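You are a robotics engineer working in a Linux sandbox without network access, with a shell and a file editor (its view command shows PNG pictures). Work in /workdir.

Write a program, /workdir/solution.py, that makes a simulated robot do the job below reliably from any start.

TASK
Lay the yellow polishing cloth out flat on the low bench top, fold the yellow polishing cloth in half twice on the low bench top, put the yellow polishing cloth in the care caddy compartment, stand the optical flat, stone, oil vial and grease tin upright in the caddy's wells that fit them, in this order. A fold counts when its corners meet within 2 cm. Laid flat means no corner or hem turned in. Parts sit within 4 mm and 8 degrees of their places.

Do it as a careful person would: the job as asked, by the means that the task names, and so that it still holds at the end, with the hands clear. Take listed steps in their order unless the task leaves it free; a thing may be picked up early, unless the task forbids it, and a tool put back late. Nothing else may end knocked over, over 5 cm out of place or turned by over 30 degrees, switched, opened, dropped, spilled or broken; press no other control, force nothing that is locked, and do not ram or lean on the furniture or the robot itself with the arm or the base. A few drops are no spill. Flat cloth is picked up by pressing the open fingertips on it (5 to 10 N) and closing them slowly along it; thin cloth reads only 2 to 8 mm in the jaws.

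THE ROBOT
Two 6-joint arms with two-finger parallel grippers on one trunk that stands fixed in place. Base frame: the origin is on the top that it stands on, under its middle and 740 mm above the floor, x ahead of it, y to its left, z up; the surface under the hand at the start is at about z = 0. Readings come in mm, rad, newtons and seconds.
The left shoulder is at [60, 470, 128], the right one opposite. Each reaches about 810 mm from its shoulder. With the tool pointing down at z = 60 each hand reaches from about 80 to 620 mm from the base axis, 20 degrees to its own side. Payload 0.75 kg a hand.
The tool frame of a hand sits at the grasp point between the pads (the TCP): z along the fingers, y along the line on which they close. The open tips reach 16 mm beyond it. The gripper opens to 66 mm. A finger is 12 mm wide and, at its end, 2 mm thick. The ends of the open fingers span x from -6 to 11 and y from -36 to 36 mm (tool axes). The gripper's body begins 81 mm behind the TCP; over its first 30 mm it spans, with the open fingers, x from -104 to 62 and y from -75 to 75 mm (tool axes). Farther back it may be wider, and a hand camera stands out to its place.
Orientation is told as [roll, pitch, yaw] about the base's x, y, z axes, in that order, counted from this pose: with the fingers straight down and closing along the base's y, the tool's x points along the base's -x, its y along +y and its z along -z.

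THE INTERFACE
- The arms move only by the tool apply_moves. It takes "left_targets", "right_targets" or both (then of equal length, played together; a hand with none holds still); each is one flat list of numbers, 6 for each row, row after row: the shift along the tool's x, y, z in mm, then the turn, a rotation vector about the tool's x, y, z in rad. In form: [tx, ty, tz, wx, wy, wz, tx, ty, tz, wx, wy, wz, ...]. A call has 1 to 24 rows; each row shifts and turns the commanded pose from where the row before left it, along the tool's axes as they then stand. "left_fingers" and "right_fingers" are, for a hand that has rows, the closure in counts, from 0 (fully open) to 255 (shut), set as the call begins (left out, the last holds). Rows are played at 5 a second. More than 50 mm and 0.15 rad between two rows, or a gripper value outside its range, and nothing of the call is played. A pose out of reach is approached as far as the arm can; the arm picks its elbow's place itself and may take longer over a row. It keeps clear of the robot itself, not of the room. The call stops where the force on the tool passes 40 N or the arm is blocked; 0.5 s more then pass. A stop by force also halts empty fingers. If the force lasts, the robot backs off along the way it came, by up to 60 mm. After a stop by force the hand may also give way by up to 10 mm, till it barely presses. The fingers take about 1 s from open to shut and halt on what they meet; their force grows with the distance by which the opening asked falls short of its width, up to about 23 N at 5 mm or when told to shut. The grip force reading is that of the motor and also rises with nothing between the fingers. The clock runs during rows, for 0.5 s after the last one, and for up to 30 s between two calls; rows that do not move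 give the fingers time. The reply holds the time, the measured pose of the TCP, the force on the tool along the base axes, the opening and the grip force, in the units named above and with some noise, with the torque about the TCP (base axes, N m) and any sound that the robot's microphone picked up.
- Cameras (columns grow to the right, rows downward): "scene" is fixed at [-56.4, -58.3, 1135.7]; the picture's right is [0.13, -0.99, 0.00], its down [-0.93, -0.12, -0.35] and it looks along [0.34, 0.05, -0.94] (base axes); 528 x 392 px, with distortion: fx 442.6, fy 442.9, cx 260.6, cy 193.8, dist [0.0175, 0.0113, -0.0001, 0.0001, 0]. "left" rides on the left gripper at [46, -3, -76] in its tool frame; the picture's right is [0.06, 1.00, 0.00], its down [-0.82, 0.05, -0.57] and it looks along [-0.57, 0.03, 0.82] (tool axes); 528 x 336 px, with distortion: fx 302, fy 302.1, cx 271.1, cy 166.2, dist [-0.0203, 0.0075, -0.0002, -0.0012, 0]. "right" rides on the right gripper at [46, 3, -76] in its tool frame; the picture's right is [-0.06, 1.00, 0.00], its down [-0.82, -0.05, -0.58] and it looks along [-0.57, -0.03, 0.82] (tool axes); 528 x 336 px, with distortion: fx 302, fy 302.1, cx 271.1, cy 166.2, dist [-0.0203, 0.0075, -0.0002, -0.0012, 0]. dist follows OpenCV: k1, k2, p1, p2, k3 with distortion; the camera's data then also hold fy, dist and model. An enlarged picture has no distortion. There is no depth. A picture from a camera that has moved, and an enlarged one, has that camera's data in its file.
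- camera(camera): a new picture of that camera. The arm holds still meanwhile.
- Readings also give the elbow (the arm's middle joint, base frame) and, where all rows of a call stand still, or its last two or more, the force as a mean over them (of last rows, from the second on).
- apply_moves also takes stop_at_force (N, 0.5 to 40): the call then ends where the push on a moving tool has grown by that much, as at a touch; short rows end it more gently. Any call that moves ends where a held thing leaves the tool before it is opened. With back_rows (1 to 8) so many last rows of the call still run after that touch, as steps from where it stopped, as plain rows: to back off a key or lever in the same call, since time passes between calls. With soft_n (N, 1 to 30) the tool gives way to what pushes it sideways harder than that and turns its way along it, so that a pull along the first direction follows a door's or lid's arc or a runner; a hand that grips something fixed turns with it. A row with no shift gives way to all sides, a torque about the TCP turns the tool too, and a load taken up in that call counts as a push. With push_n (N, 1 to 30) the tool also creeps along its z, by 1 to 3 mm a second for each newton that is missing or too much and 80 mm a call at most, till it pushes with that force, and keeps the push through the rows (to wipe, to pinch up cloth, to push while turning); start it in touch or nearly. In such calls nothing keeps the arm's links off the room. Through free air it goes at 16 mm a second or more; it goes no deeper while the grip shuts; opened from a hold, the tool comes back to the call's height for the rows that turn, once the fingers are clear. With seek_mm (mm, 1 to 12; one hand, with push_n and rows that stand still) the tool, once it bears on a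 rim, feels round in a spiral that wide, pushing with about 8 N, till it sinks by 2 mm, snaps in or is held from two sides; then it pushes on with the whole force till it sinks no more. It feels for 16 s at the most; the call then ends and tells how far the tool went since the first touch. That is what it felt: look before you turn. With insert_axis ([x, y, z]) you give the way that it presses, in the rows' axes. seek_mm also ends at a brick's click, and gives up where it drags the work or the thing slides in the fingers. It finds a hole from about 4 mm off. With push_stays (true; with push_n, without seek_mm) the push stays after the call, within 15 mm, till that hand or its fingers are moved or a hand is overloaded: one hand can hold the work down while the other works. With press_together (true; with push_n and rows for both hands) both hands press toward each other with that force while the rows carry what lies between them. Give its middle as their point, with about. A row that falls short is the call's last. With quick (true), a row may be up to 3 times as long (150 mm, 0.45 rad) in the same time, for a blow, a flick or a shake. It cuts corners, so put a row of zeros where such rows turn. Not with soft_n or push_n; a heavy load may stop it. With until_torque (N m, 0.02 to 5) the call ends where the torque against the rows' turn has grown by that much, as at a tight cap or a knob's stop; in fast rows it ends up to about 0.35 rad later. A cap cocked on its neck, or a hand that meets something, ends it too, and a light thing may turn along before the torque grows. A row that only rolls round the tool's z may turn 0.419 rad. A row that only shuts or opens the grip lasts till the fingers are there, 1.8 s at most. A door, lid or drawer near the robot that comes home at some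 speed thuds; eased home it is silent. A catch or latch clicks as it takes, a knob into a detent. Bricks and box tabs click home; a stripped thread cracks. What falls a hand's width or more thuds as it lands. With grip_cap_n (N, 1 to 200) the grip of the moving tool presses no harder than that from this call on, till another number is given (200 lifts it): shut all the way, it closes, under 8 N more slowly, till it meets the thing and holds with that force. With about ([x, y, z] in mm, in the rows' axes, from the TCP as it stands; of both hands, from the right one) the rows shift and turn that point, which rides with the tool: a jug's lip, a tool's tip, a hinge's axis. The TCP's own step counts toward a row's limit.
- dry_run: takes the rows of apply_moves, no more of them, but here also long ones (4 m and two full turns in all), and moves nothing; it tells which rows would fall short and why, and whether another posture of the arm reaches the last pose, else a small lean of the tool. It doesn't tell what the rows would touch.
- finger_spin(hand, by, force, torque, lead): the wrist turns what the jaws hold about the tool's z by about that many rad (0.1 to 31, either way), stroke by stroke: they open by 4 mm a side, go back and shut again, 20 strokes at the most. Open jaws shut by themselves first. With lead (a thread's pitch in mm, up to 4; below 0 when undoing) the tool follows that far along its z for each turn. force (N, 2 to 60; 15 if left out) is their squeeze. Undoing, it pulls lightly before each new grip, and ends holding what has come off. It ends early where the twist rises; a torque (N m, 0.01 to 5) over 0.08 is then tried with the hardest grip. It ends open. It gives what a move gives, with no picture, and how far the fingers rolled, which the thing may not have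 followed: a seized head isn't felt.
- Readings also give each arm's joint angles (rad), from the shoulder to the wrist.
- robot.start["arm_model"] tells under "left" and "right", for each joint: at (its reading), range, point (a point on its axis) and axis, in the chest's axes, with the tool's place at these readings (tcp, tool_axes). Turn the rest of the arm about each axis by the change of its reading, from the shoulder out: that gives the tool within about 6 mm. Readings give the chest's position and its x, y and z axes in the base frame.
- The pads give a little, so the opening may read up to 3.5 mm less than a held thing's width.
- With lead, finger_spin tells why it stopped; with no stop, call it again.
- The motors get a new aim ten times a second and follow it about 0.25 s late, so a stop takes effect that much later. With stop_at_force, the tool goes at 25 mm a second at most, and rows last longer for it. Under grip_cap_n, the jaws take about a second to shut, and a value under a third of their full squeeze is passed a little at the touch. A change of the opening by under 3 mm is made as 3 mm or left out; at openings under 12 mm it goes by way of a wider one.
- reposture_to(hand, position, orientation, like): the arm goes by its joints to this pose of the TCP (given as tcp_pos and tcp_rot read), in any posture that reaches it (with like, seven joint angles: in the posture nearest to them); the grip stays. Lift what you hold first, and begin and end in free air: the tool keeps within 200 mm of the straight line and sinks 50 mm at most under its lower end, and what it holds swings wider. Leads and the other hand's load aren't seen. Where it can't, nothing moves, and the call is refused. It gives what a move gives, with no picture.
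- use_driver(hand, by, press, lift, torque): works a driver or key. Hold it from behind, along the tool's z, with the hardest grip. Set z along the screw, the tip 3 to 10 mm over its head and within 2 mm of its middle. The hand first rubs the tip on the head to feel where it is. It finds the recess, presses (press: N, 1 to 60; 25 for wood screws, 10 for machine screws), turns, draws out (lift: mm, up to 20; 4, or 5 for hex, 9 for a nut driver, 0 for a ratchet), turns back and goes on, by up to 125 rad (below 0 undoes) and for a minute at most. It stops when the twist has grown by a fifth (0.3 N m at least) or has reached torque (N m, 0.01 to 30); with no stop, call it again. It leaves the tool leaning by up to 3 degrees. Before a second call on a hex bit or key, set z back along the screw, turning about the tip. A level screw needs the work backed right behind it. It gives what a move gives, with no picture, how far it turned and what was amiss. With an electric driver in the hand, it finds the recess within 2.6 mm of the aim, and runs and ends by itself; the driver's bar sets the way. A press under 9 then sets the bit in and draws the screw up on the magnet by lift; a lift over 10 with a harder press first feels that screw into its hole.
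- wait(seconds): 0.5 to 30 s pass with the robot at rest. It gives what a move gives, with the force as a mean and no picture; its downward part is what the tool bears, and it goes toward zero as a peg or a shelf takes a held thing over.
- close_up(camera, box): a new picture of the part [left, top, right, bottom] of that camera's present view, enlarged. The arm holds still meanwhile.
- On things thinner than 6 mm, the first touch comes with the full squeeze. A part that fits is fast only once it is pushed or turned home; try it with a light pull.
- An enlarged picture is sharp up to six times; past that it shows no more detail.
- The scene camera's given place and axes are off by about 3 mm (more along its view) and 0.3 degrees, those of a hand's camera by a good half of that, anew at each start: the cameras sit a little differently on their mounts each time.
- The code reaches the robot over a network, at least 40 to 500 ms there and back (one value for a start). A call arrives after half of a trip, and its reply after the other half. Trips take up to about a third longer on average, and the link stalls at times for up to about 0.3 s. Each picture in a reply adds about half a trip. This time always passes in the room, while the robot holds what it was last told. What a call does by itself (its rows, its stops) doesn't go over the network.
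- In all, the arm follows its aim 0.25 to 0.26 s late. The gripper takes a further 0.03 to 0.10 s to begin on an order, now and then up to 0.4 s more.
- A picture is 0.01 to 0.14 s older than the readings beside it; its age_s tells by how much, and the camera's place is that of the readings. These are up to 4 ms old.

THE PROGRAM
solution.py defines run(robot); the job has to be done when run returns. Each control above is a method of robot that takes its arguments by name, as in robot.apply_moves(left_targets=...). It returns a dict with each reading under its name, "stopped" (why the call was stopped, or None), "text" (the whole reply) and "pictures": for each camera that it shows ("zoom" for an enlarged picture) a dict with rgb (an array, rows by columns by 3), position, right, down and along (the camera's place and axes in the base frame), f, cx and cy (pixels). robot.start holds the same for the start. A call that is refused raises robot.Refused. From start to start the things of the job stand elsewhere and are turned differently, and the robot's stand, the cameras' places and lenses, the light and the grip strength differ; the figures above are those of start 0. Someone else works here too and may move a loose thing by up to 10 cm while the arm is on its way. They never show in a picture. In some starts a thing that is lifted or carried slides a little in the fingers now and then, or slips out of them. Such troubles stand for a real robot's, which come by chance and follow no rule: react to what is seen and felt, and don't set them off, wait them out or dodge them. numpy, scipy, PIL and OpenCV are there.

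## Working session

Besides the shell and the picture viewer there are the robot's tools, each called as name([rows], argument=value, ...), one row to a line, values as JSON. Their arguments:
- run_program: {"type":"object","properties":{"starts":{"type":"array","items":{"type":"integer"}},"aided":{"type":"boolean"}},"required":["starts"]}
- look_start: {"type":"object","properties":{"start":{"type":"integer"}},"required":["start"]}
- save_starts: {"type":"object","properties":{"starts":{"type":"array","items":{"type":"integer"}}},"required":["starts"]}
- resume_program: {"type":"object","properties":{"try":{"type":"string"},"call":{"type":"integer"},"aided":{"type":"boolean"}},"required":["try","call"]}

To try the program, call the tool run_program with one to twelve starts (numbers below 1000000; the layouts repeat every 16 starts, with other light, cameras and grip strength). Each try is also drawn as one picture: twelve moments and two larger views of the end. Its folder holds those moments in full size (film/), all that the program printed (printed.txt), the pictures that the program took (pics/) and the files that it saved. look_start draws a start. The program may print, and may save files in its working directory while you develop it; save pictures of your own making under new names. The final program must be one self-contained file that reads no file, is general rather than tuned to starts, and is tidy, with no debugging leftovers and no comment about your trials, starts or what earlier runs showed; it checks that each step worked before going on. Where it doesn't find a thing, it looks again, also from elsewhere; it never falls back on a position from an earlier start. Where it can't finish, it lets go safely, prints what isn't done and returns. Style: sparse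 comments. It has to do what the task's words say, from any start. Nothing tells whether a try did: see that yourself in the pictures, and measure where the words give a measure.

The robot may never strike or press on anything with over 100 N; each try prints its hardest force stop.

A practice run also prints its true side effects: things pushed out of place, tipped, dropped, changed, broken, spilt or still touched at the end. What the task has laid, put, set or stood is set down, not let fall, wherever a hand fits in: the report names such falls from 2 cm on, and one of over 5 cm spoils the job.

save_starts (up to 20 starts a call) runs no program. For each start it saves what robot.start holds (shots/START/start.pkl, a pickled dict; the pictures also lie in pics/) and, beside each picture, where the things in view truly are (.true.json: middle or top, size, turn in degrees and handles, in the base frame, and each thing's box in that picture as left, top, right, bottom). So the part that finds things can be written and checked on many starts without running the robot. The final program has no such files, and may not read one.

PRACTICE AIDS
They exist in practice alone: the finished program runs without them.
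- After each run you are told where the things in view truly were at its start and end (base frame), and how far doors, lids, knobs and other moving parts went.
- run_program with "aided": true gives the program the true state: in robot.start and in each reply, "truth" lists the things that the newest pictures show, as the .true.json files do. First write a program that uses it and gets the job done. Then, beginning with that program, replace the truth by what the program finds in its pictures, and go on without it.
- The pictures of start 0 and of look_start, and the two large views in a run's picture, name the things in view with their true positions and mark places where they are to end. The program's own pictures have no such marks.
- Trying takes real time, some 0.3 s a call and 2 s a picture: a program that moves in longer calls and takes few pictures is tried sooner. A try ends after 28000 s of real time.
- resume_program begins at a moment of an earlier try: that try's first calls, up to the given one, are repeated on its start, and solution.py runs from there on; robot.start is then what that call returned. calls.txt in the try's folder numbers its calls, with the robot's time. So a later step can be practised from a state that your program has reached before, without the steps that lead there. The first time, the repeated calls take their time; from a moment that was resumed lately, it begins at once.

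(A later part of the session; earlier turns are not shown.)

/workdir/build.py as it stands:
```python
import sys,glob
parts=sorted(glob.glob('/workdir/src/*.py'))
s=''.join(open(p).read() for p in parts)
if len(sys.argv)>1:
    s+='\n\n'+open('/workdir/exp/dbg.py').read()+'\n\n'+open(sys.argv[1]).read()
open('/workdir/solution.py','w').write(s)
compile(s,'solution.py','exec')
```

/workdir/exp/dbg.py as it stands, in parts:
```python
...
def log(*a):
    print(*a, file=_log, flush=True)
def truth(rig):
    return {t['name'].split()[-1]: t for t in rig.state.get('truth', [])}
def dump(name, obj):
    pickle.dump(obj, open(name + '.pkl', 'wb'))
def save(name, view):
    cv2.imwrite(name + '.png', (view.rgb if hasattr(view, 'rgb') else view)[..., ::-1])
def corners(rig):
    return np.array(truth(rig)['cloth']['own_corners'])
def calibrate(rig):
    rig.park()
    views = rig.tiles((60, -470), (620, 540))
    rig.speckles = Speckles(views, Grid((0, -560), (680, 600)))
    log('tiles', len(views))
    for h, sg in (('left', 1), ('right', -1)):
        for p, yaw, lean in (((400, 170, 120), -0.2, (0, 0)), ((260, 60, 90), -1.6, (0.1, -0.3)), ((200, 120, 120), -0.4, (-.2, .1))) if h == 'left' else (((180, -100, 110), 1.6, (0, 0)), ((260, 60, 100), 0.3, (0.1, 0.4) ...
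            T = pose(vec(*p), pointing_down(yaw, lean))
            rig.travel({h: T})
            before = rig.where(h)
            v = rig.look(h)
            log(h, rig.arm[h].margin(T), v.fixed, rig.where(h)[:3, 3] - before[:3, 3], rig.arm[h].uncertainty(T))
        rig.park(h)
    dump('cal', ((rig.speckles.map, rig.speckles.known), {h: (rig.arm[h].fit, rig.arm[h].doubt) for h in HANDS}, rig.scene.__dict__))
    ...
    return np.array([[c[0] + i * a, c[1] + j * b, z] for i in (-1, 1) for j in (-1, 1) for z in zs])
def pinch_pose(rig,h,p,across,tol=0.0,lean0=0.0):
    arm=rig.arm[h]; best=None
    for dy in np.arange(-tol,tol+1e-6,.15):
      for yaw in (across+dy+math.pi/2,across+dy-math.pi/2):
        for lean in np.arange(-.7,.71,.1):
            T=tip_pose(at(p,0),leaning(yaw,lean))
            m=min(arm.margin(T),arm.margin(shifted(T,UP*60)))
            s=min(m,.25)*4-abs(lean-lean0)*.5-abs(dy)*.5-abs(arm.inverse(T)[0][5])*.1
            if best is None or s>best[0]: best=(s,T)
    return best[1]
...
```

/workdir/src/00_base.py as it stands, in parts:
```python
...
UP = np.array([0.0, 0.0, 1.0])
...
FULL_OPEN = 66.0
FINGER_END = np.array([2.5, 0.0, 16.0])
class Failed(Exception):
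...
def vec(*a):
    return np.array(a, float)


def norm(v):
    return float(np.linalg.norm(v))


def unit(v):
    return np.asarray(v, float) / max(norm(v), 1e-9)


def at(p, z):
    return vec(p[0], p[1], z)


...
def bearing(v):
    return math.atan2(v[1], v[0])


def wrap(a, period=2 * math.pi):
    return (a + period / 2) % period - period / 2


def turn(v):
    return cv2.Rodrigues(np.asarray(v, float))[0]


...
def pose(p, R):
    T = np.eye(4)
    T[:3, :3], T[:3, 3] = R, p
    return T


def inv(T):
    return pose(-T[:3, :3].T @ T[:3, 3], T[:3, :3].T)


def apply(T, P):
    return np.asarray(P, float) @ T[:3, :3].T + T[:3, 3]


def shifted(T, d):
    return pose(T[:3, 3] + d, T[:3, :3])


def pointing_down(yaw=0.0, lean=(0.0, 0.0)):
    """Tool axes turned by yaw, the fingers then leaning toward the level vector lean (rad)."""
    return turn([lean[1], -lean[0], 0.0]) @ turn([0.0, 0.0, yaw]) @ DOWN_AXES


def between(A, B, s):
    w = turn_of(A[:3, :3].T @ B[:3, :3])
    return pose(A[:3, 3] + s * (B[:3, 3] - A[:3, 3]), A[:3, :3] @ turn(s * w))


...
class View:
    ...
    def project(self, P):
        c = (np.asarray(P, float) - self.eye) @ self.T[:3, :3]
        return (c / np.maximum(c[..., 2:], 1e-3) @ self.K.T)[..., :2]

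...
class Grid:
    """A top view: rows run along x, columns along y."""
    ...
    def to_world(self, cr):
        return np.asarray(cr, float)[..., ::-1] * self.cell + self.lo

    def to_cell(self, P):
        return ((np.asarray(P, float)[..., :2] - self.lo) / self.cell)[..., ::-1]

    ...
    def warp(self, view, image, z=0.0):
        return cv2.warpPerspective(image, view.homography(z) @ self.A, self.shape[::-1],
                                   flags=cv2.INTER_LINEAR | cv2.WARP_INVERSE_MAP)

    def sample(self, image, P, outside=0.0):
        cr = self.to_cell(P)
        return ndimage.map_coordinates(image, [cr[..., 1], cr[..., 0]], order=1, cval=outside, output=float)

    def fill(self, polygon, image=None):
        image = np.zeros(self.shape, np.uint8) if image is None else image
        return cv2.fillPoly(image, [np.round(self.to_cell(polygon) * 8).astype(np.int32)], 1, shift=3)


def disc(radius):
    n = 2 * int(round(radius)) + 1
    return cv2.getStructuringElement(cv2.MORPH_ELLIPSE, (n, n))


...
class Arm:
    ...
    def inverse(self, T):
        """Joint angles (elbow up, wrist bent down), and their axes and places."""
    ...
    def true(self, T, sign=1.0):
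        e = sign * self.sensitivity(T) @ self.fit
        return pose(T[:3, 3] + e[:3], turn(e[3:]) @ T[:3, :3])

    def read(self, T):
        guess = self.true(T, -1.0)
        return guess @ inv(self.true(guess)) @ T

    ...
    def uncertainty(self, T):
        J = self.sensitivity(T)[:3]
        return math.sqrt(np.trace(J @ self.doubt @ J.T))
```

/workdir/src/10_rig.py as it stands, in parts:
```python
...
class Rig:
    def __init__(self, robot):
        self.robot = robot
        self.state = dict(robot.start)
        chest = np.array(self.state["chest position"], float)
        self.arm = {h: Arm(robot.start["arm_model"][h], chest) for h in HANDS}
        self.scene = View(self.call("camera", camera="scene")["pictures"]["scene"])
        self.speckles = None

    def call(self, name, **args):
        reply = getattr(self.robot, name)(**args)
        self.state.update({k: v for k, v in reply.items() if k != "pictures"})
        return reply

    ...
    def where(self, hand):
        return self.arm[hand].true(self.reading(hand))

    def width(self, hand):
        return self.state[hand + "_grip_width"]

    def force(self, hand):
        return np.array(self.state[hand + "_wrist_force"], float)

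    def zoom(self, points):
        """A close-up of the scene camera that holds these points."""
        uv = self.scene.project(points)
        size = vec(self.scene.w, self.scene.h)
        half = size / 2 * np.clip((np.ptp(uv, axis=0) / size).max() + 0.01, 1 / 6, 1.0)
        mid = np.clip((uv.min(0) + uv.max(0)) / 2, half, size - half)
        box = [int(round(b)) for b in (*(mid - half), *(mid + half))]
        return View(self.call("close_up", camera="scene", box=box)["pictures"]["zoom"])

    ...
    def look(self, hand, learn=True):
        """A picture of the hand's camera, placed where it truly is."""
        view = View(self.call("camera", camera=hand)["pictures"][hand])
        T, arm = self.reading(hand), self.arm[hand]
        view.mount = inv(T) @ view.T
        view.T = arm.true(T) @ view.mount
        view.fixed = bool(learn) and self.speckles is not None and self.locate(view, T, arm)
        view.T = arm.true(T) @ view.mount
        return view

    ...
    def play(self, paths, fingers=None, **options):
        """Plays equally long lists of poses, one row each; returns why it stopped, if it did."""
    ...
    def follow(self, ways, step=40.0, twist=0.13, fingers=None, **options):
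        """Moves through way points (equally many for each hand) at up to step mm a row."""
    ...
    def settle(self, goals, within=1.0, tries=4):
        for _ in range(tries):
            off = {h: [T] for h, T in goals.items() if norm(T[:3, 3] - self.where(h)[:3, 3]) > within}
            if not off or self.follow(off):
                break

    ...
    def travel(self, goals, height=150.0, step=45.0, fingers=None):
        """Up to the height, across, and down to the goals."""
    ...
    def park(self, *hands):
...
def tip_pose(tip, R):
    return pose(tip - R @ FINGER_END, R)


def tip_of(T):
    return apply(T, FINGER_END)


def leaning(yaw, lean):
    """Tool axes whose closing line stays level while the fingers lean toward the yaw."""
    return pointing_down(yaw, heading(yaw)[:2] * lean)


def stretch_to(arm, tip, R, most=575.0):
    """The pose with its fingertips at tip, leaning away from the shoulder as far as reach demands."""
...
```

View /workdir/dev/m.png

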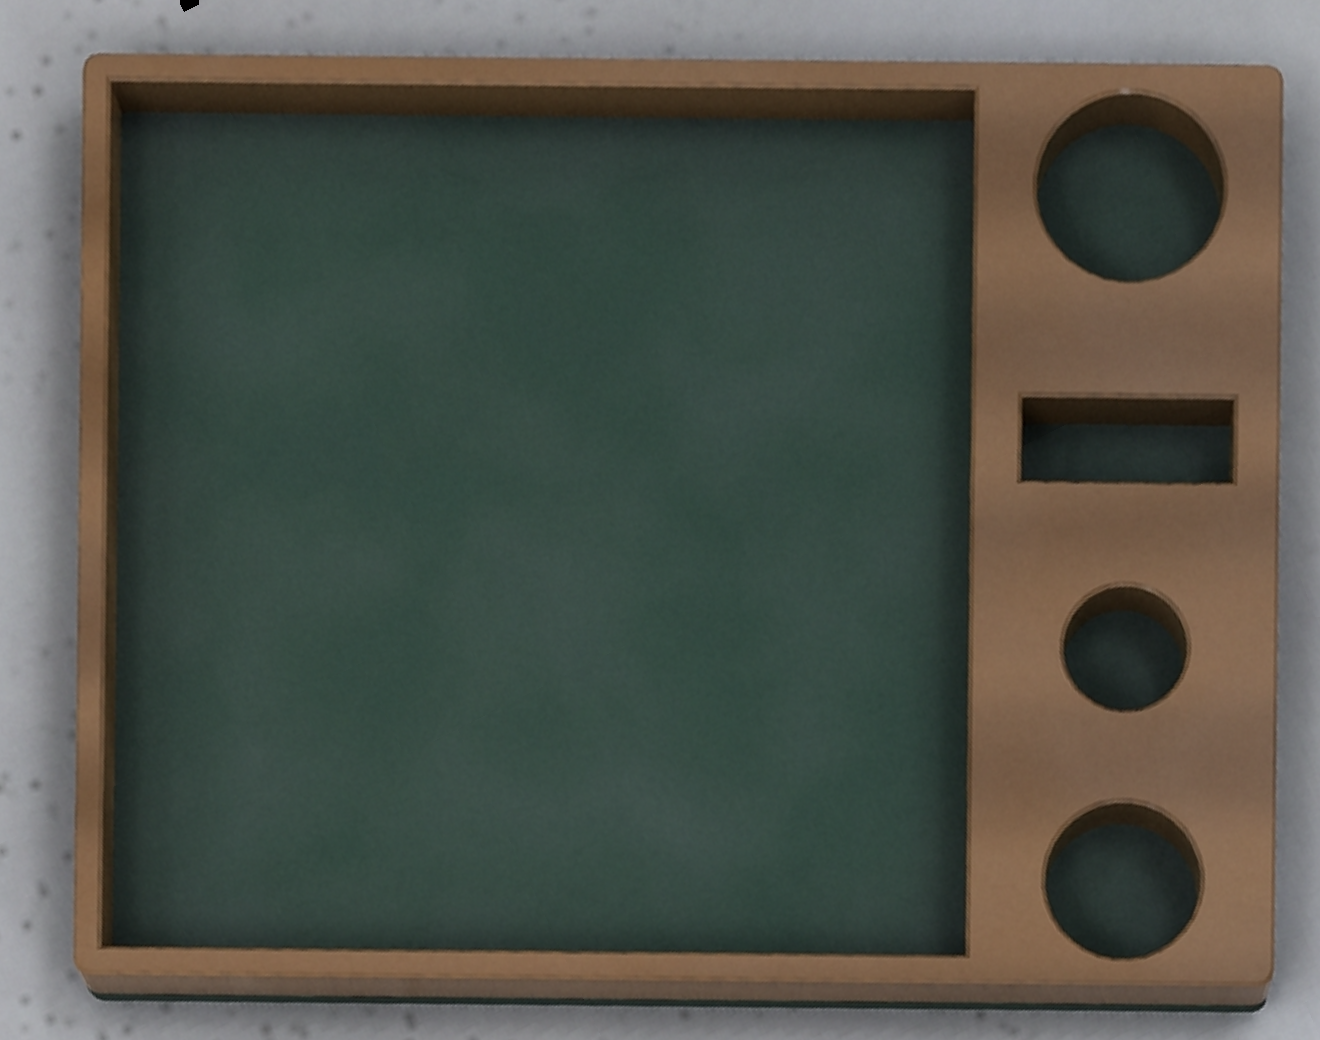

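View /workdir/runs/004_start4/film.png

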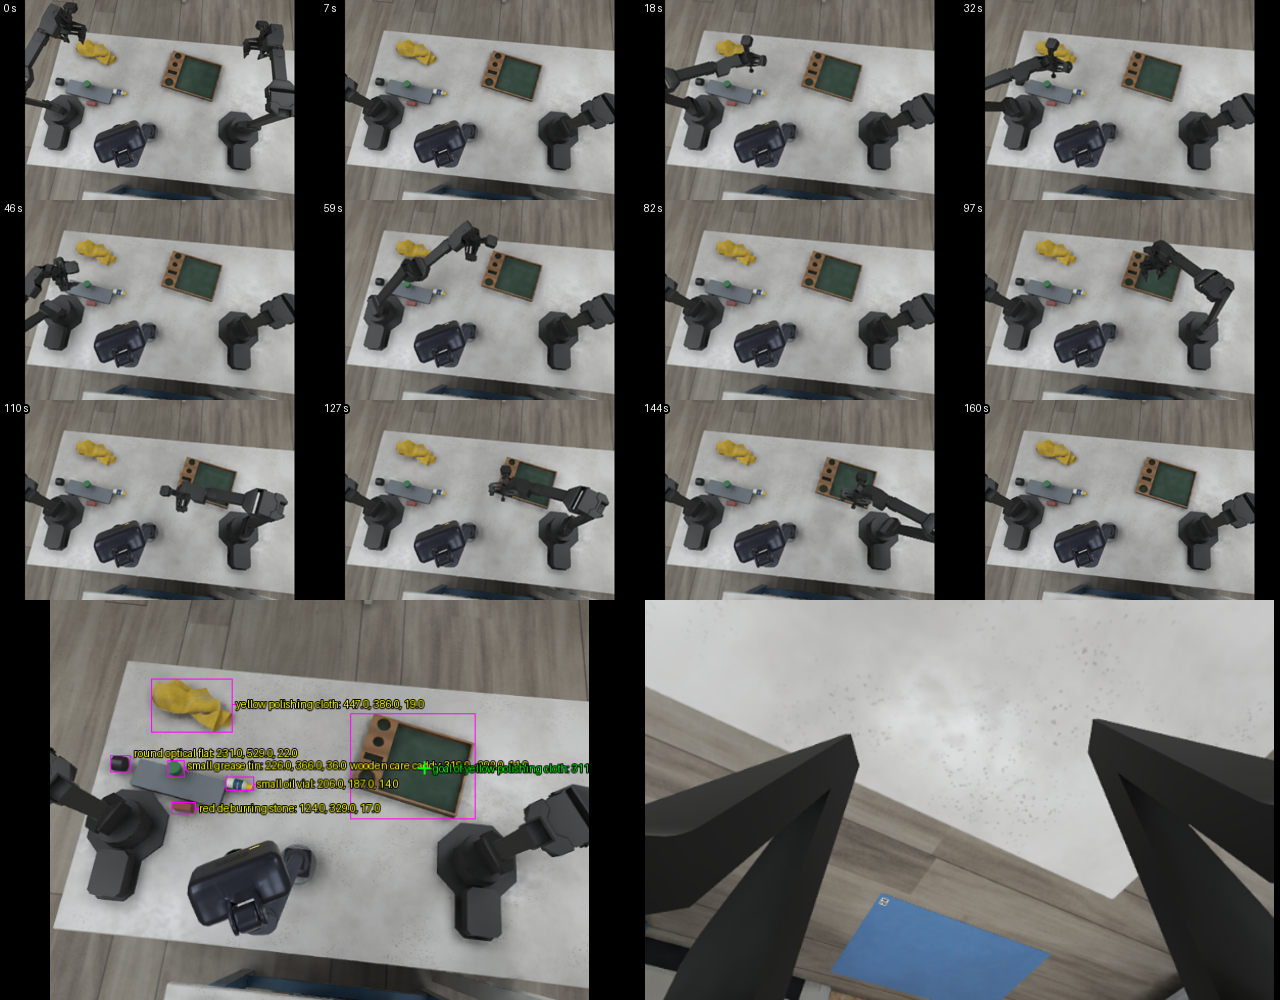

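```bash
cd /workdir
cat > src/20_see.py <<'E'


# ---------------------------------------------------------------- finding things

BENCH = Grid((0, -760), (720, 640), 4.0)
CADDY_HALF = vec(115, 150)
CADDY_TOP, CADDY_FLOOR = 22.0, 5.0
TRAY_MID, TRAY_HALF = vec(0, -35), 108.0
WELLS = {"flat": (vec(-84.4, 112), 23.3), "stone": (vec(-21.6, 112), vec(10.5, 26.5)),
         "vial": (vec(31.0, 112), 15.3), "tin": (vec(89.1, 112), 19.3)}


def white_of(view):
    """The bench top's colour in this picture."""
    top = BENCH.warp(view, view.rgb)[20:140, 70:320].reshape(-1, 3).astype(float)
    top = top[top.min(1) > 40]
    top = top[np.ptp(top, axis=1) < 0.3 * top.mean(1)]
    if len(top) < 30:
        return np.full(3, 200.0)
    return np.median(top[top.mean(1) >= np.percentile(top.mean(1), 40)], axis=0)


def colours(view, white):
    """Masks of the colours that the things have."""
    hue, sat, val = cv2.split(cv2.cvtColor((view.rgb / white).astype(np.float32), cv2.COLOR_RGB2HSV))
    band = lambda lo, hi: (hue - lo) % 360 < hi - lo
    return {"yellow": band(35, 66) & (sat > 0.42) & (val > 0.16),
            "wood": band(12, 35) & (sat > 0.3) & (sat < 0.7) & (val > 0.42),
            "green": band(95, 175) & (sat > 0.18) & (val > 0.12),
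            "red": band(-20, 11) & (sat > 0.3) & (val > 0.2),
            "blue": band(200, 245) & (sat > 0.42) & (val > 0.12),
            "slate": (sat < 0.3) & (val > 0.4) & (val < 0.75),
            "dark": (val < 0.42) & (sat < 0.42),
            "light": (sat < 0.2) & (val > 0.72)}


def rectangle(mid, half):
    return np.asarray(mid, float) + np.array([[-1, -1], [1, -1], [1, 1], [-1, 1]]) * half


def circle(mid, radius, count=32):
    a = np.linspace(0, 2 * math.pi, count, endpoint=False)
    return np.asarray(mid, float) + radius * np.c_[np.cos(a), np.sin(a)]


def level(P, z=0.0):
    P = np.asarray(P, float)
    return np.concatenate([P[..., :2], np.full(P.shape[:-1] + (1,), z)], -1)


def flat_pose(x, y, yaw, z=0.0):
    return pose(vec(x, y, z), turn([0, 0, yaw]))


def yaw_of(T):
    return bearing(T[:3, 0])


def along_outline(polygon, spacing=6.0, skip=3.0):
    """Points on a counter-clockwise polygon's sides, and the sides' outward normals."""
    points, normals = [], []
    for a, b in zip(polygon, np.roll(polygon, -1, 0)):
        d, length = unit(b - a), norm(b - a)
        marks = np.linspace(skip, length - skip, max(2, int(length / spacing))) if length > 3 * skip else [length / 2]
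        points += [a + d * s for s in marks]
        normals += [(d[1], -d[0])] * len(marks)
    return np.array(points), np.array(normals)


def best_match(layers, reach, yaws):
    """The level pose at which painted patterns fit top views best; layers are (top view, paint(grid, pose))."""
    n = math.ceil(reach / BENCH.cell)
    patch = Grid(-np.full(2, n * BENCH.cell), np.full(2, (n + 0.5) * BENCH.cell), BENCH.cell)
    best = (-np.inf, None)
    for yaw in yaws:
        T = flat_pose(0, 0, yaw)
        score = sum(cv2.filter2D(top, -1, paint(patch, T).astype(np.float32), borderType=cv2.BORDER_CONSTANT)
                    for top, paint in layers)
        _, most, _, cell = cv2.minMaxLoc(score)
        if most > best[0]:
            best = (most, flat_pose(*BENCH.to_world(cell), yaw))
    return best[0] * BENCH.cell ** 2, best[1]


def edge_offsets(view, uv, normals, reach, darker=False):
    """How far (px) along each normal the strongest edge lies, and how strong it is."""
    steps = np.arange(-reach - 1, reach + 1.01, 0.5)
    path = (uv[:, None] + normals[:, None] * steps[:, None]).astype(np.float32)
    profile = np.sqrt(cv2.remap(view.rgb.astype(np.float32), path[..., 0], path[..., 1], cv2.INTER_LINEAR))
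    slope = ndimage.gaussian_filter1d(profile, 1.6, axis=1, order=1)
    strength = (np.maximum(-slope.sum(2), 0) / 1.7 if darker else np.linalg.norm(slope, axis=2))[:, 1:-1]
    steps = steps[1:-1]
    i = np.argmax(strength * np.exp(-0.5 * (steps / reach) ** 2), axis=1).clip(1, len(steps) - 2)
    a, b, c = (strength[np.arange(len(i)), i + k] for k in (-1, 0, 1))
    inside = ((path > 1) & (path < [view.w - 2, view.h - 2])).all((1, 2))
    peak = (b >= a) & (b >= c) & inside
    return steps[i] + 0.25 * ((a - c) / np.minimum(a - 2 * b + c, -1e-6)).clip(-2, 2), b * peak


def fit_edges(views, edges, x, spread, reaches, darker=False):
    """Moves the parameters x till edges(x, view) -> (points, outward directions) lie on the pictures' edges.

    Returns them with the share of points that found their edge."""
    start, x, share = np.array(x, float), np.array(x, float), 0.0
    for reach in reaches:
        rows, misses, total = [], [], 0
        for view in views:
            P, N, shift = edges(x, view)
            uv = view.project(P)
            keep = ((uv > 3) & (uv < [view.w - 4, view.h - 4])).all(1) & ((P - view.eye) @ view.T[:3, 2] > 20)
            if getattr(view, "hidden", None) is not None:
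                keep[keep] = ~view.hidden[uv[keep, 1].astype(int), uv[keep, 0].astype(int)]
            if keep.sum() < 4:
                continue
            P, N, shift, uv = P[keep], N[keep], shift[keep], uv[keep]
            tangent = view.project(P + N) - uv
            n = tangent[:, ::-1] * [1, -1] / np.linalg.norm(tangent, axis=1, keepdims=True).clip(1e-6)
            scale = np.median(view.K[0, 0] / ((P - view.eye) @ view.T[:3, 2]))
            offset, strength = edge_offsets(view, uv, n, max(2.0, reach * scale), darker)
            slopes = np.stack([((view.project(P + 0.01 * shift[:, k]) - uv) * n).sum(1) / 0.01
                               for k in range(len(x))], 1)
            good = strength > 0.12
            rows.append(slopes[good] / scale)
            misses.append(offset[good] / scale)
            total += len(P)
        if not rows or sum(map(len, misses)) < 8:
            return x, 0.0
        A, y, step = np.vstack(rows), np.concatenate(misses), np.zeros(len(x))
        for _ in range(6):
            w = 4 / (1 + ((y - A @ step) / max(0.4, reach / 4)) ** 2)
            step = np.linalg.solve(A.T @ (A * w[:, None]) + np.diag(1 / np.square(spread)),
                                   A.T @ (w * y) + (start - x) / np.square(spread))
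        x += step
        share = (abs(y - A @ step) < 0.8).sum() / total
    return x, share


def well_outline(name):
    mid, size = WELLS[name]
    return rectangle(mid, size) if name == "stone" else circle(mid, size, 40)


def paint_caddy(grid, T, wood):
    place = lambda polygon: apply(T, level(polygon))
    holes = grid.fill(place(rectangle(TRAY_MID, TRAY_HALF)))
    for name in WELLS:
        grid.fill(place(well_outline(name)), holes)
    top = grid.fill(place(rectangle((0, 0), CADDY_HALF))) * (1.0 - holes)
    return 3 * top - holes if wood else holes - top


def guess_caddy(view, white):
    masks = colours(view, white)
    layers = [(BENCH.warp(view, masks[c].astype(np.float32), CADDY_TOP), lambda g, T, w=c == "wood": paint_caddy(g, T, w))
              for c in ("wood", "green")]
    score, T = best_match(layers, 195, np.radians(np.arange(0, 360, 4)))
    return T if score > 20000 else None


def fit_rims(views, T, outlines, reaches, spread=(10, 10, 0.1)):
    """Fits the caddy's pose to the rims of these hollows."""
    P, N = (np.vstack(a) for a in zip(*(along_outline(o, 4.0, 2.0) for o in outlines)))
    P, D = level(P, CADDY_TOP), np.cross(UP, level(N))

    def edges(x, view):
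        M = flat_pose(*x)
        Q = apply(M, P)
        return Q, D @ M[:3, :3].T * -1, np.stack([Q * 0 + (1, 0, 0), Q * 0 + (0, 1, 0), np.cross(UP, Q - M[:3, 3])], 1)

    x, share = fit_edges(views, edges, [*T[:2, 3], yaw_of(T)], spread, reaches, darker=True)
    return flat_pose(*x), share


def fit_caddy(views, T, reaches=(9, 6, 3, 2, 1.5)):
    return fit_rims(views, T, [rectangle(TRAY_MID, TRAY_HALF)] + [well_outline(n) for n in WELLS], reaches)
E
cat > dev/t_cad2.py <<'E'
import pickle,sys,time,json,glob
for f in sorted(glob.glob('/workdir/src/[0-2]*.py')): exec(open(f).read())
np.set_printoptions(precision=1, suppress=True, linewidth=200)
for s in range(16):
    d=pickle.load(open(f'shots/{s}/start.pkl','rb')); v=View(d['pictures']['scene']); w=white_of(v)
    t=[t for t in json.load(open(f'shots/{s}/pics/000_scene.true.json'))['things'] if t['name']=='wooden care caddy'][0]
    t0=time.time();T=guess_caddy(v,w)
    print(s,w,T[:2,3]-t['centre'][:2],round(math.degrees(wrap(yaw_of(T)-math.radians(t['yaw']))),1),round(time.time()-t0,1),end='')
    if s in(0,4,10):
        d=pickle.load(open(f'runs/004_start{s}/cal.pkl','rb')); vs=[View(p) for p in d['tiles']]
        T,sh=fit_caddy(vs,T); print(T[:2,3]-t['centre'][:2],math.degrees(wrap(yaw_of(T)-math.radians(t['yaw']))),sh)
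        for n in WELLS:
            U,sh=fit_rims(vs,T,[well_outline(n)],(2,1.5,1.5),(5,5,1e-4)); print('   ',n,apply(inv(T)@U,at(WELLS[n][0],0)).round(2).tolist(),round(sh,2))
    else: print()
E
python3 dev/t_cad2.py
```

```text
0 [188. 191. 196.] [-1. -2.] -1.0 0.5[-10.3   5.6] -0.4912479462284418 0.29713114754098363
    flat [-84.04, 111.63, 0.0] 0.11
    stone [-22.12, 110.72, 0.0] 0.11
    vial [31.05, 112.73, 0.0] 0.0
    tin [89.38, 111.62, 0.0] 0.28
1 [194. 190. 179.] [-4.  9.] -2.0 0.5
2 [182. 186. 186.] [4. 0.] -2.0 0.5
3 [196. 181. 167.] [-6.  0.] -2.0 0.5
4 [190. 197. 202.] [-4.  1.] 1.0 0.5[-15.8  -1.8] 0.42098018726597747 0.3346534653465347
    flat [-85.06, 111.8, 0.0] 0.22
    stone [-21.6, 112.0, 0.0] 0.0
    vial [31.0, 112.0, 0.0] 0.0
    tin [89.1, 112.0, 0.0] 0.0
5 [175. 177. 176.] [ 1. -1.] 0.0 0.5
6 [198. 191. 190.] [-7. -8.] -0.0 0.5
7 [181. 173. 162.] [-1. -2.] 1.0 0.5
8 [182. 175. 172.] [ 1. -7.] 0.0 0.5
9 [160. 159. 155.] [-3. -2.] -0.0 0.5
10 [212. 211. 206.] [-4.  7.] -0.0 0.5[-2.9 11. ] 0.48457156765059467 0.32894736842105265
    flat [-85.17, 113.16, 0.0] 0.12
    stone [-21.6, 112.0, 0.0] 0.0
    vial [30.18, 110.29, 0.0] 0.08
    tin [89.1, 112.0, 0.0] 0.0
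11 [187. 183. 180.] [-5.  5.] 1.0 0.5
12 [173. 172. 170.] [-5. -2.] -3.0 0.5
13 [182. 197. 203.] [-6.  3.] -1.0 0.5
14 [179. 181. 177.] [-7.  7.] 1.0 0.5
15 [180. 179. 177.] [-10.  11.] 2.0 0.5
```

```bash
cd /workdir; sed -i 's/D @ M\[:3, :3\].T \* -1/D @ M[:3, :3].T/; s/(points, outward directions) lie/(points, tangents, shifts by x) lie/' src/20_see.py; python3 dev/t_cad2.py | grep -A4 -E "^(0|4|10) "
```

```text
0 [188. 191. 196.] [-1. -2.] -1.0 0.5[-1.6 -4.2] -0.6503537906412201 0.916015625
    flat [-84.37, 111.91, 0.0] 0.91
    stone [-21.39, 112.03, 0.0] 0.98
    vial [30.61, 112.18, 0.0] 0.92
    tin [88.94, 112.16, 0.0] 0.96
--
4 [190. 197. 202.] [-4.  1.] 1.0 0.5[-2.8  0.7] 0.358657257153887 0.796812749003984
    flat [-84.03, 111.75, 0.0] 0.98
    stone [-21.29, 111.79, 0.0] 0.96
    vial [30.41, 111.89, 0.0] 0.96
    tin [88.15, 111.87, 0.0] 0.95
--
10 [212. 211. 206.] [-4.  7.] -0.0 0.5[-3.6  2.2] 0.27343059302885636 0.5497835497835498
    flat [-83.86, 111.67, 0.0] 0.92
    stone [-21.15, 111.93, 0.0] 0.97
    vial [30.39, 111.85, 0.0] 0.84
    tin [88.06, 111.9, 0.0] 0.86
```

```bash
cd /workdir; python3 - <<'E'
s=open('src/20_see.py').read()
s=s.replace('''WELLS = {"flat": (vec(-84.4, 112), 23.3), "stone": (vec(-21.6, 112), vec(10.5, 26.5)),
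         "vial": (vec(31.0, 112), 15.3), "tin": (vec(89.1, 112), 19.3)}''','''WELLS = {"flat": (vec(-84.1, 112), 23.3), "stone": (vec(-21.3, 112), vec(10.5, 26.5)),
         "vial": (vec(30.5, 112), 15.3), "tin": (vec(88.4, 112), 19.3)}''').replace('vec(0, -35), 108.0','vec(0, -35), 108.4')
s+='''

class Outline:
    """The cloth's outline on the bench."""

    def __init__(self, view, white):
        self.grid = Grid((-40, -640), (740, 640), 1.0)
        yellow = self.grid.warp(view, colours(view, white)["yellow"].astype(np.float32), 2.0) > 0.5
        mask = cv2.morphologyEx(yellow.astype(np.uint8), cv2.MORPH_CLOSE, disc(2))
        contours = cv2.findContours(mask, cv2.RETR_EXTERNAL, cv2.CHAIN_APPROX_NONE)[0]
        contour = max(contours, key=cv2.contourArea, default=None)
        self.area = 0.0 if contour is None else cv2.contourArea(contour)
        if self.area < 500:
            return
        self.mask = cv2.drawContours(np.zeros_like(mask), [contour], 0, 1, -1)
        P = ndimage.gaussian_filter1d(self.grid.to_world(contour[:, 0]), 1.0, axis=0, mode="wrap")
        P = np.vstack([P, P[:1]])[::1 if cv2.contourArea(P.astype(np.float32), True) > 0 else -1]
        run = np.r_[0, np.cumsum(np.linalg.norm(np.diff(P, axis=0), axis=1))]
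        self.points = np.c_[tuple(np.interp(np.arange(0, run[-1]), run, P[:, k]) for k in (0, 1))]
        self.mid = self.grid.to_world(np.argwhere(self.mask).mean(0)[::-1])

    def covers(self, P):
        return self.grid.sample(self.mask, P) > 0.5

    def angles(self, near, far):
        """The inner angle at each point, between the stretches from near to far mm on either side."""
        a, b = (np.roll(self.points, k * far, 0) - np.roll(self.points, k * near, 0) for k in (-1, 1))
        return (np.arctan2(b[:, 1], b[:, 0]) - np.arctan2(a[:, 1], a[:, 0])) % (2 * math.pi), a, b

    def straight(self, i, way, slack=6.0):
        """How far the outline runs straight from point i."""
        P = np.roll(self.points, -i, 0)
        P = (P if way > 0 else np.roll(P[::-1], 1, 0)) - P[0]
        length = 0.0
        for k in range(20, min(len(P) // 2, 460), 4):
            d = unit(P[k])
            if abs(P[:k] @ [d[1], -d[0]]).max() > slack + 0.015 * k:
                break
            length = norm(P[k])
        return length

    def tips(self):
        """The outline's convex corners."""
        close, wide = self.angles(0, 9)[0], self.angles(0, 24)[0]
        sides, a, b = self.angles(5, 30)
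        bend = close + wide
        found = []
        for i in np.flatnonzero((bend == ndimage.minimum_filter1d(bend, 41, mode="wrap")) & (wide < 2.5)):
            inward = turn([0, 0, sides[i] / 2])[:2, :2] @ unit(a[i])
            found.append({"at": self.points[i], "index": i, "angle": sides[i], "blunt": close[i] - sides[i],
                          "inward": inward, "ahead": self.straight(i, 1), "behind": self.straight(i, -1)})
        return found

    def hold_near(self, tip, toward, span):
        """Where fingers span mm apart, closing across the direction toward, find cloth near this tip."""
        side, offsets = vec(-toward[1], toward[0]), np.arange(-90.0, 91.0)
        for inset in range(14, 62, 2):
            line = tip + inset * toward + offsets[:, None] * side
            room = ndimage.minimum_filter1d(self.covers(line).astype(np.uint8), int(span) + 4) > 0
            room &= abs(offsets) < span / 2 + 14
            if room.any():
                return line[room][np.argmin(abs(offsets[room]))]
        return tip + 40 * toward
'''
open('src/20_see.py','w').write(s)
E
cat > src/30_job.py <<'E'


# ---------------------------------------------------------------- the bench and the caddy

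BODY = np.array([[x, y, z] for x in (-104, -50, 0, 62) for y in (-75, 0, 75) for z in (-81, -111)], float)


def hand_points(T, opening):
    """Points on the fingers and the gripper's body."""
    depth = np.array([0, 8, 16, 28, 45, 70.0])
    fingers = [[x + 0.12 * d * np.sign(x), s * (opening / 2 + t * (2 + 0.42 * d)), FINGER_END[2] - d]
               for d in depth for x in (-6, 11) for s in (-1, 1) for t in (0, 1)]
    return apply(T, fingers), apply(T, BODY)


def ease(arm, poses):
    """How comfortably the arm takes all these poses; below 0 it may not."""
    margin = min(arm.margin(T) for T in poses)
    return min(margin, 0.05 + 0.2 * margin, 0.11)


class Bench:
    def __init__(self, rig):
        self.rig = rig
        self.white = white_of(rig.scene)
        self.caddy = None

    def overview(self):
        self.rig.park()
        self.rig.scene = self.rig.picture("scene")
        return self.rig.scene

    def find_caddy(self):
        rig = self.rig
        guess = guess_caddy(self.overview(), self.white)
        if guess is not None:
            T, share = fit_caddy([rig.zoom(apply(guess, level(rectangle((0, 0), CADDY_HALF + 15), CADDY_TOP)))], guess)
            log("caddy", T[:2, 3], math.degrees(yaw_of(T)), share)
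            if share > 0.35:
                self.caddy = T
                return T
        raise Failed("the caddy is not to be seen")

    def hitches(self):
        """Stretches of wall that the fingers can grip, as (middle, outward bearing, thickness) in the caddy's frame."""
        wall = CADDY_HALF[0] - TRAY_HALF
        for s in np.arange(-84.0, 85.0, 12.0):
            yield vec(s, wall / 2 - CADDY_HALF[1]), -math.pi / 2, wall
            for side in (-1, 1):
                yield vec(side * (CADDY_HALF[0] - wall / 2), TRAY_MID[1] + s), math.pi / 2 * (1 - side), wall
        for mid, size in WELLS.values():
            rim = mid[1] + np.max(size)
            yield vec(mid[0], (rim + CADDY_HALF[1]) / 2), math.pi / 2, CADDY_HALF[1] - rim

    def plan_tow(self, start, goal):
        way, best = unit(goal[:2, 3] - start[:2, 3]), (-np.inf,)
        for mid, outward, wall in self.hitches():
            pull = unit(start[:2, :2] @ mid) @ way
            if abs(pull) < 0.9:
                continue
            for hand, side, lean in ((h, s, k) for h in HANDS for s in (-1, 1) for k in np.arange(-0.6, 0.61, 0.15)):
                grip = tip_pose(at(mid, CADDY_TOP - 10), leaning(outward + side * math.pi / 2, lean))
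                poses = [start @ grip, shifted(start @ grip, 50 * UP), goal @ grip, shifted(goal @ grip, 50 * UP)]
                comfort = ease(self.rig.arm[hand], poses)
                score = 5 * comfort - math.acos(abs(pull)) + 0.3 * (pull > 0) - 0.2 * abs(lean)
                if comfort > 0 and score > best[0]:
                    best = (score, hand, grip, wall)
        return best[1:]

    def slide_caddy(self, goal, within=12.0):
        rig = self.rig
        for _ in range(5):
            start = self.caddy
            if norm(goal[:2, 3] - start[:2, 3]) < within:
                return
            for share in (1.0, 0.75, 0.5, 0.25):
                end = between(start, goal, share)
                plan = self.plan_tow(start, end)
                if plan:
                    break
            else:
                break
            hand, grip, wall = plan
            opening = wall + 16
            rig.travel({hand: shifted(start @ grip, 55 * UP)}, fingers={hand: FULL_OPEN})
            view = rig.look(hand)
            seen, share = fit_caddy([view], start, (5, 3, 2))
            log("tow", hand, grip[:3, 3], seen[:2, 3] - start[:2, 3], share)
            if share > 0.3 and norm(seen[:2, 3] - start[:2, 3]) < 8:
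                T = start @ grip
                rig.follow({hand: [shifted(T, 18 * UP)]}, 15, fingers={hand: opening})
                rig.settle({hand: shifted(T, 18 * UP)}, 1.5)
                rig.follow({hand: [T]}, 8)
                rig.grip({hand: 0}, 3)
                log("  grip", rig.width(hand), wall, rig.where(hand)[:3, 3] - T[:3, 3])
                if abs(rig.width(hand) - wall) < 5:
                    stop = rig.follow({hand: [end @ grip]}, 16)
                    log("  towed", stop, rig.where(hand)[:3, 3] - (end @ grip)[:3, 3], rig.force(hand), rig.width(hand))
                    rig.settle({hand: end @ grip}, 3.0, 2)
                rig.grip({hand: opening}, 3)
                rig.follow({hand: [shifted(rig.where(hand), 50 * UP)]}, 20)
            self.find_caddy()
        if norm(goal[:2, 3] - self.caddy[:2, 3]) > 3 * within:
            raise Failed("the caddy could not be slid")
E
cat > src/40_cloth.py <<'E'


# ---------------------------------------------------------------- the cloth

SIDE = 300.0
PINCH = 48.0


def other(hand):
    return HANDS[1 - HANDS.index(hand)]


class Cloth:
    def __init__(self, bench, left_limit):
        self.bench, self.rig = bench, bench.rig
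        self.left_limit = left_limit
        self.outline = None

    def look(self):
        rough = Outline(self.bench.overview(), self.bench.white)
        if rough.area < 5000:
            raise Failed("the cloth is not to be seen")
        self.view = self.rig.zoom(np.vstack([level(rough.points + d, z) for d in (-20, 20) for z in (0, 10)]))
        self.outline = Outline(self.view, self.bench.white)
        return self.outline

    def pinch_pose(self, hand, spot, along, free=0.0, later=()):
        """The best pose to pinch a ridge that runs along this bearing, give or take free."""
        arm, best = self.rig.arm[hand], (-np.inf, None)
        for off in np.linspace(-free, free, 7 if free else 1):
            for yaw in (along + off, along + off + math.pi):
                for lean in np.arange(-0.7, 0.71, 0.1):
                    T = tip_pose(at(spot, 0), leaning(yaw, lean))
                    comfort = ease(arm, [T, shifted(T, 50 * UP)])
                    score = 8 * comfort - 0.5 * abs(lean) - 0.4 * abs(off) - 0.15 * abs(arm.inverse(T)[0][5])
                    if comfort > 0 and score > best[0]:
                        best = (score, T)
        return best

    def pinch(self, goals, opening=PINCH):
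        rig = self.rig
        rig.travel({h: shifted(T, 50 * UP) for h, T in goals.items()}, 130, fingers={h: opening for h in goals})
        near = {h: shifted(T, 8 * UP) for h, T in goals.items()}
        rig.follow({h: [T] for h, T in near.items()}, 15)
        rig.settle(near, 2.0, 2)
        rig.play({h: [None] * 6 for h in goals}, push_n=7)
        rig.grip({h: 0 for h in goals}, 6, push_n=7)
        log("  pinch", [(h, tip_of(rig.where(h)) - tip_of(T), rig.width(h)) for h, T in goals.items()])
        stopped = rig.follow({h: [shifted(T, 35 * UP)] for h, T in goals.items()}, 12)
        log("  lifted", stopped, [(h, tip_of(rig.where(h))[2], rig.width(h)) for h, T in goals.items()])
        return not stopped and self.holds(goals)

    def holds(self, hands):
        return all(self.rig.width(h) > 0.7 for h in hands)

    def carry(self, ways, step=25.0, **options):
        """Moves the fingertips through (place, tool axes) stations, leaning where reach demands it."""
        rig, paths = self.rig, {}
        for hand, stations in ways.items():
            arm, paths[hand] = rig.arm[hand], []
            last = pose(tip_of(rig.where(hand)), rig.where(hand)[:3, :3])
            for tip, R in stations:
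                goal = pose(tip, R)
                for s in (0.25, 0.5, 0.75, 1.0):
                    M = between(last, goal, s)
                    paths[hand].append(stretch_to(arm, M[:3, 3], M[:3, :3]))
                last = goal
        stopped = rig.follow(paths, step, **options)
        if stopped:
            log("  carry", stopped)
        return not stopped and self.holds(ways)

    def let_go(self, hands, away=(0, 0, 0)):
        rig = self.rig
        rig.grip({h: 36 for h in hands}, 3)
        self.carry({h: [(tip_of(rig.where(h)) + 80 * UP + away, rig.where(h)[:3, :3])] for h in hands}, 20)

    def facing(self, hand, tip):
        return pointing_down(bearing(tip - self.rig.arm[hand].shoulder))

    def trail(self, hand, T, tail, head):
        """Lifts the cloth by one pinch and draws it out on the bench from tail to head."""
        if self.pinch({hand: T}):
            start, way = tip_of(T), unit(at(head - tail, 0))
            reach = SIDE * math.sqrt(2)
            high = self.rig.arm[hand].shoulder + 470 * unit(at(tail - self.rig.arm[hand].shoulder[:2], 0))
            stations = [at(start + 0.3 * (high - start), 220), at(high, reach + 20), at(tail, reach - 20),
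                        at(head, 50) - 50 * way, at(head, 12)]
            self.carry({hand: [(p, self.facing(hand, p)) for p in stations]}, 28)
        self.let_go([hand])

    def spread(self, goals, body, span):
        """Lifts the cloth by two pinches, and lays it down in the work space, its body trailing."""
        rig = self.rig
        if self.pinch(goals):
            tips = {h: tip_of(T) for h, T in goals.items()}
            line = bearing(tips["left"] - tips["right"])
            swing = turn([0, 0, wrap(math.pi / 2 - line)])
            way = -np.sign((swing @ at(body, 0))[0])
            now = norm(tips["left"] - tips["right"])
            mid = (tips["left"] + tips["right"]) / 2
            y = self.left_limit - max(span, SIDE - 30) / 2 - 25
            upright = {h: pointing_down(bearing(-T[:3, 0])) for h, T in goals.items()}

            def stations(places):
                return {h: [(vec(x, y + s * width / 2, z), swing @ upright[h]) for x, z, width in places]
                        for h, s in zip(HANDS, (1, -1))}

            x = 320 - way * 140
            ok = self.carry({h: [(at(tips[h], 130), upright[h])] for h in HANDS}) and self.carry(stations([(x, 350, now)]))
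            if ok:
                log("  up", now, span, norm(tip_of(rig.where("left")) - tip_of(rig.where("right"))), rig.force("left"), rig.force("right"))
                self.carry(stations([(x, 350, span)]), 10)
                log("  wide", norm(tip_of(rig.where("left")) - tip_of(rig.where("right"))), rig.force("left"), rig.force("right"))
                self.carry(stations([(x - way * 20, 290, span), (x + way * 230, 50, span), (x + way * 290, 10, span)]))
        self.let_go(HANDS)

    def pair_plan(self, a, b):
        shape = self.outline
        u = unit(b["at"] - a["at"])
        spots = [shape.hold_near(a["at"], u, PINCH), shape.hold_near(b["at"], -u, PINCH)]
        u = unit(spots[1] - spots[0])
        side = vec(-u[1], u[0])
        body = side * np.sign((shape.mid - spots[0]) @ side)
        best = (-np.inf,)
        for order in (spots, spots[::-1]):
            poses = [self.pinch_pose(h, p, bearing(u)) for h, p in zip(HANDS, order)]
            score = poses[0][0] + poses[1][0] + unit(order[0] - order[1])[1]
            if score > best[0]:
                best = (score, {h: p[1] for h, p in zip(HANDS, poses)}, body, norm(spots[1] - spots[0]))
        return best[1:]

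    def flatten_step(self, turn_no):
        shape = self.outline
        tips = shape.tips()
        square = lambda t: abs(t["angle"] - math.pi / 2) < 0.3 and t["blunt"] < 0.5
        length = max(norm(a["at"] - b["at"]) for a in tips for b in tips)
        options = []
        for a in tips:
            for b in tips:
                d = norm(a["at"] - b["at"])
                if a["index"] < b["index"] and SIDE - 35 < d < SIDE + 70:
                    edge = max(min(a["ahead"], b["behind"]), min(b["ahead"], a["behind"])) > d - 25
                    score = 2 * edge + square(a) + square(b) - abs(d - SIDE) / 40 - max(a["angle"], b["angle"]) / 2
                    options.append((score, a, b, d, edge))
        if turn_no >= 2:
            for score, a, b, d, edge in sorted(options, key=lambda o: -o[0]):
                plan = self.pair_plan(a, b)
                log(" pair", round(score, 2), a["at"], b["at"], round(d), edge, bool(plan))
                if plan:
                    return self.spread(plan[0], plan[1], plan[2] + 5)
        choices = []
        for t in tips:
            spot = shape.hold_near(t["at"], t["inward"], PINCH)
            for hand in HANDS:
                score, T = self.pinch_pose(hand, spot, bearing(t["inward"]), 0.6)
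                if T is not None:
                    fresh = min(norm(t["at"] - self.head), 250) / 100 if turn_no else -t["at"][1] / 100
                    choices.append((fresh + square(t) - t["angle"] - t["blunt"] + 0.3 * score + 0.3 * (hand == "right"), hand, T, t))
        _, hand, T, t = max(choices, key=lambda c: c[0])
        y = self.left_limit
        tail, self.head = (vec(330, y - 200), vec(470, y + 200)) if hand == "left" else (vec(170, y - 70), vec(470, y - 410))
        log(" single", hand, t["at"], t["angle"])
        self.trail(hand, T, tail, self.head)
E
python3 - <<'E'
s=open('/workdir/src/10_rig.py').read()
s=s.replace('''self.scene = View(self.call("camera", camera="scene")["pictures"]["scene"])''','''self.scene = self.picture("scene")''')
s=s.replace('''    def zoom(self, points):''','''    def picture(self, camera):
        return View(self.call("camera", camera=camera)["pictures"][camera])

    def zoom(self, points):''')
s=s.replace('''        view = View(self.call("camera", camera=hand)["pictures"][hand])
''','''        view = self.picture(hand)
''')
open('/workdir/src/10_rig.py','w').write(s)
s=open('/workdir/exp/dbg.py').read()
s=s[:s.index('def pinch_pose')]
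s=s.replace("    log('tiles', len(views))\n","    log('tiles', len(views)); dump('tiles', ([v.__dict__ for v in views], rig.scene.__dict__, truth(rig)))\n")
s=s.replace("            log(h, rig.arm[h].margin(T), v.fixed, rig.where(h)[:3, 3] - before[:3, 3], rig.arm[h].uncertainty(T))","            log(h, v.fixed, rig.where(h)[:3, 3] - before[:3, 3], round(rig.arm[h].uncertainty(T),1))")
s+='''def show(cloth, name):
    rig = cloth.rig; sh = cloth.outline
    g = Grid(sh.mid - 240, sh.mid + 240, 1.0)
    im = g.warp(cloth.view, cloth.view.rgb, 2)
    for t in sh.tips():
        c = tuple(g.to_cell(t['at']).astype(int).tolist()); cv2.circle(im, c, 5, (255, 0, 0), 1)
    if truth(rig):
        C = corners(rig)
        for k, c in enumerate(C): cv2.drawMarker(im, tuple(g.to_cell(c).astype(int).tolist()), (0, 0, 255), cv2.MARKER_CROSS, 9, 2)
        log(name, C.astype(int).tolist(), 'sides', np.linalg.norm(C - np.roll(C, -1, 0), axis=1), truth(rig)['cloth']['lies_open'], 'top', truth(rig)['cloth']['top_z'])
    log(name, 'area', round(sh.area), 't', rig.state['time_s'], 'call', rig.calls)
    save(name, im[::-1, ::-1])
    dump(name, (cloth.view.__dict__, cloth.bench.white, truth(rig)))
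_call = Rig.call
def _counted(self, name, **a):
    self.calls = getattr(self, 'calls', 0) + 1
    return _call(self, name, **a)
Rig.call = _counted
def true_left_limit(rig):
    T = truth(rig); b = T['board']
    ys = [apply(flat_pose(*b['centre'][:2], math.radians(b['yaw'])), level(rectangle((0, 0), vec(130, 40))))[:, 1].min()]
    ys += [T[n]['centre'][1] - 38 for n in ('flat', 'stone', 'vial', 'tin') if n in T]
    return min(170, min(ys) - 15)
'''
open('/workdir/exp/dbg.py','w').write(s)
E
cat > exp/e7.py <<'E'
def run(robot):
    rig=Rig(robot); t0=time.time()
    try:
        calibrate(rig)
        bench=Bench(rig); home=bench.find_caddy()
        y=true_left_limit(rig)
        ext=(home[:2,:2]@rectangle((0,0),CADDY_HALF).T)[1].max()
        bench.slide_caddy(flat_pose(np.clip(home[0,3],380,410),min(y-450-ext,home[1,3]),yaw_of(home)),20)
        log('limit',y,'wall',time.time()-t0)
        cloth=Cloth(bench,y)
        for k in range(5):
            cloth.look(); show(cloth,'c%d'%k)
            if cloth.outline.area>.97*SIDE**2: break
            cloth.flatten_step(k)
        else:
            cloth.look(); show(cloth,'c5')
    except Failed as e: log('FAILED',e)
    log('wall',time.time()-t0)
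E
python3 build.py exp/e7.py
```

```text
(no output)
```

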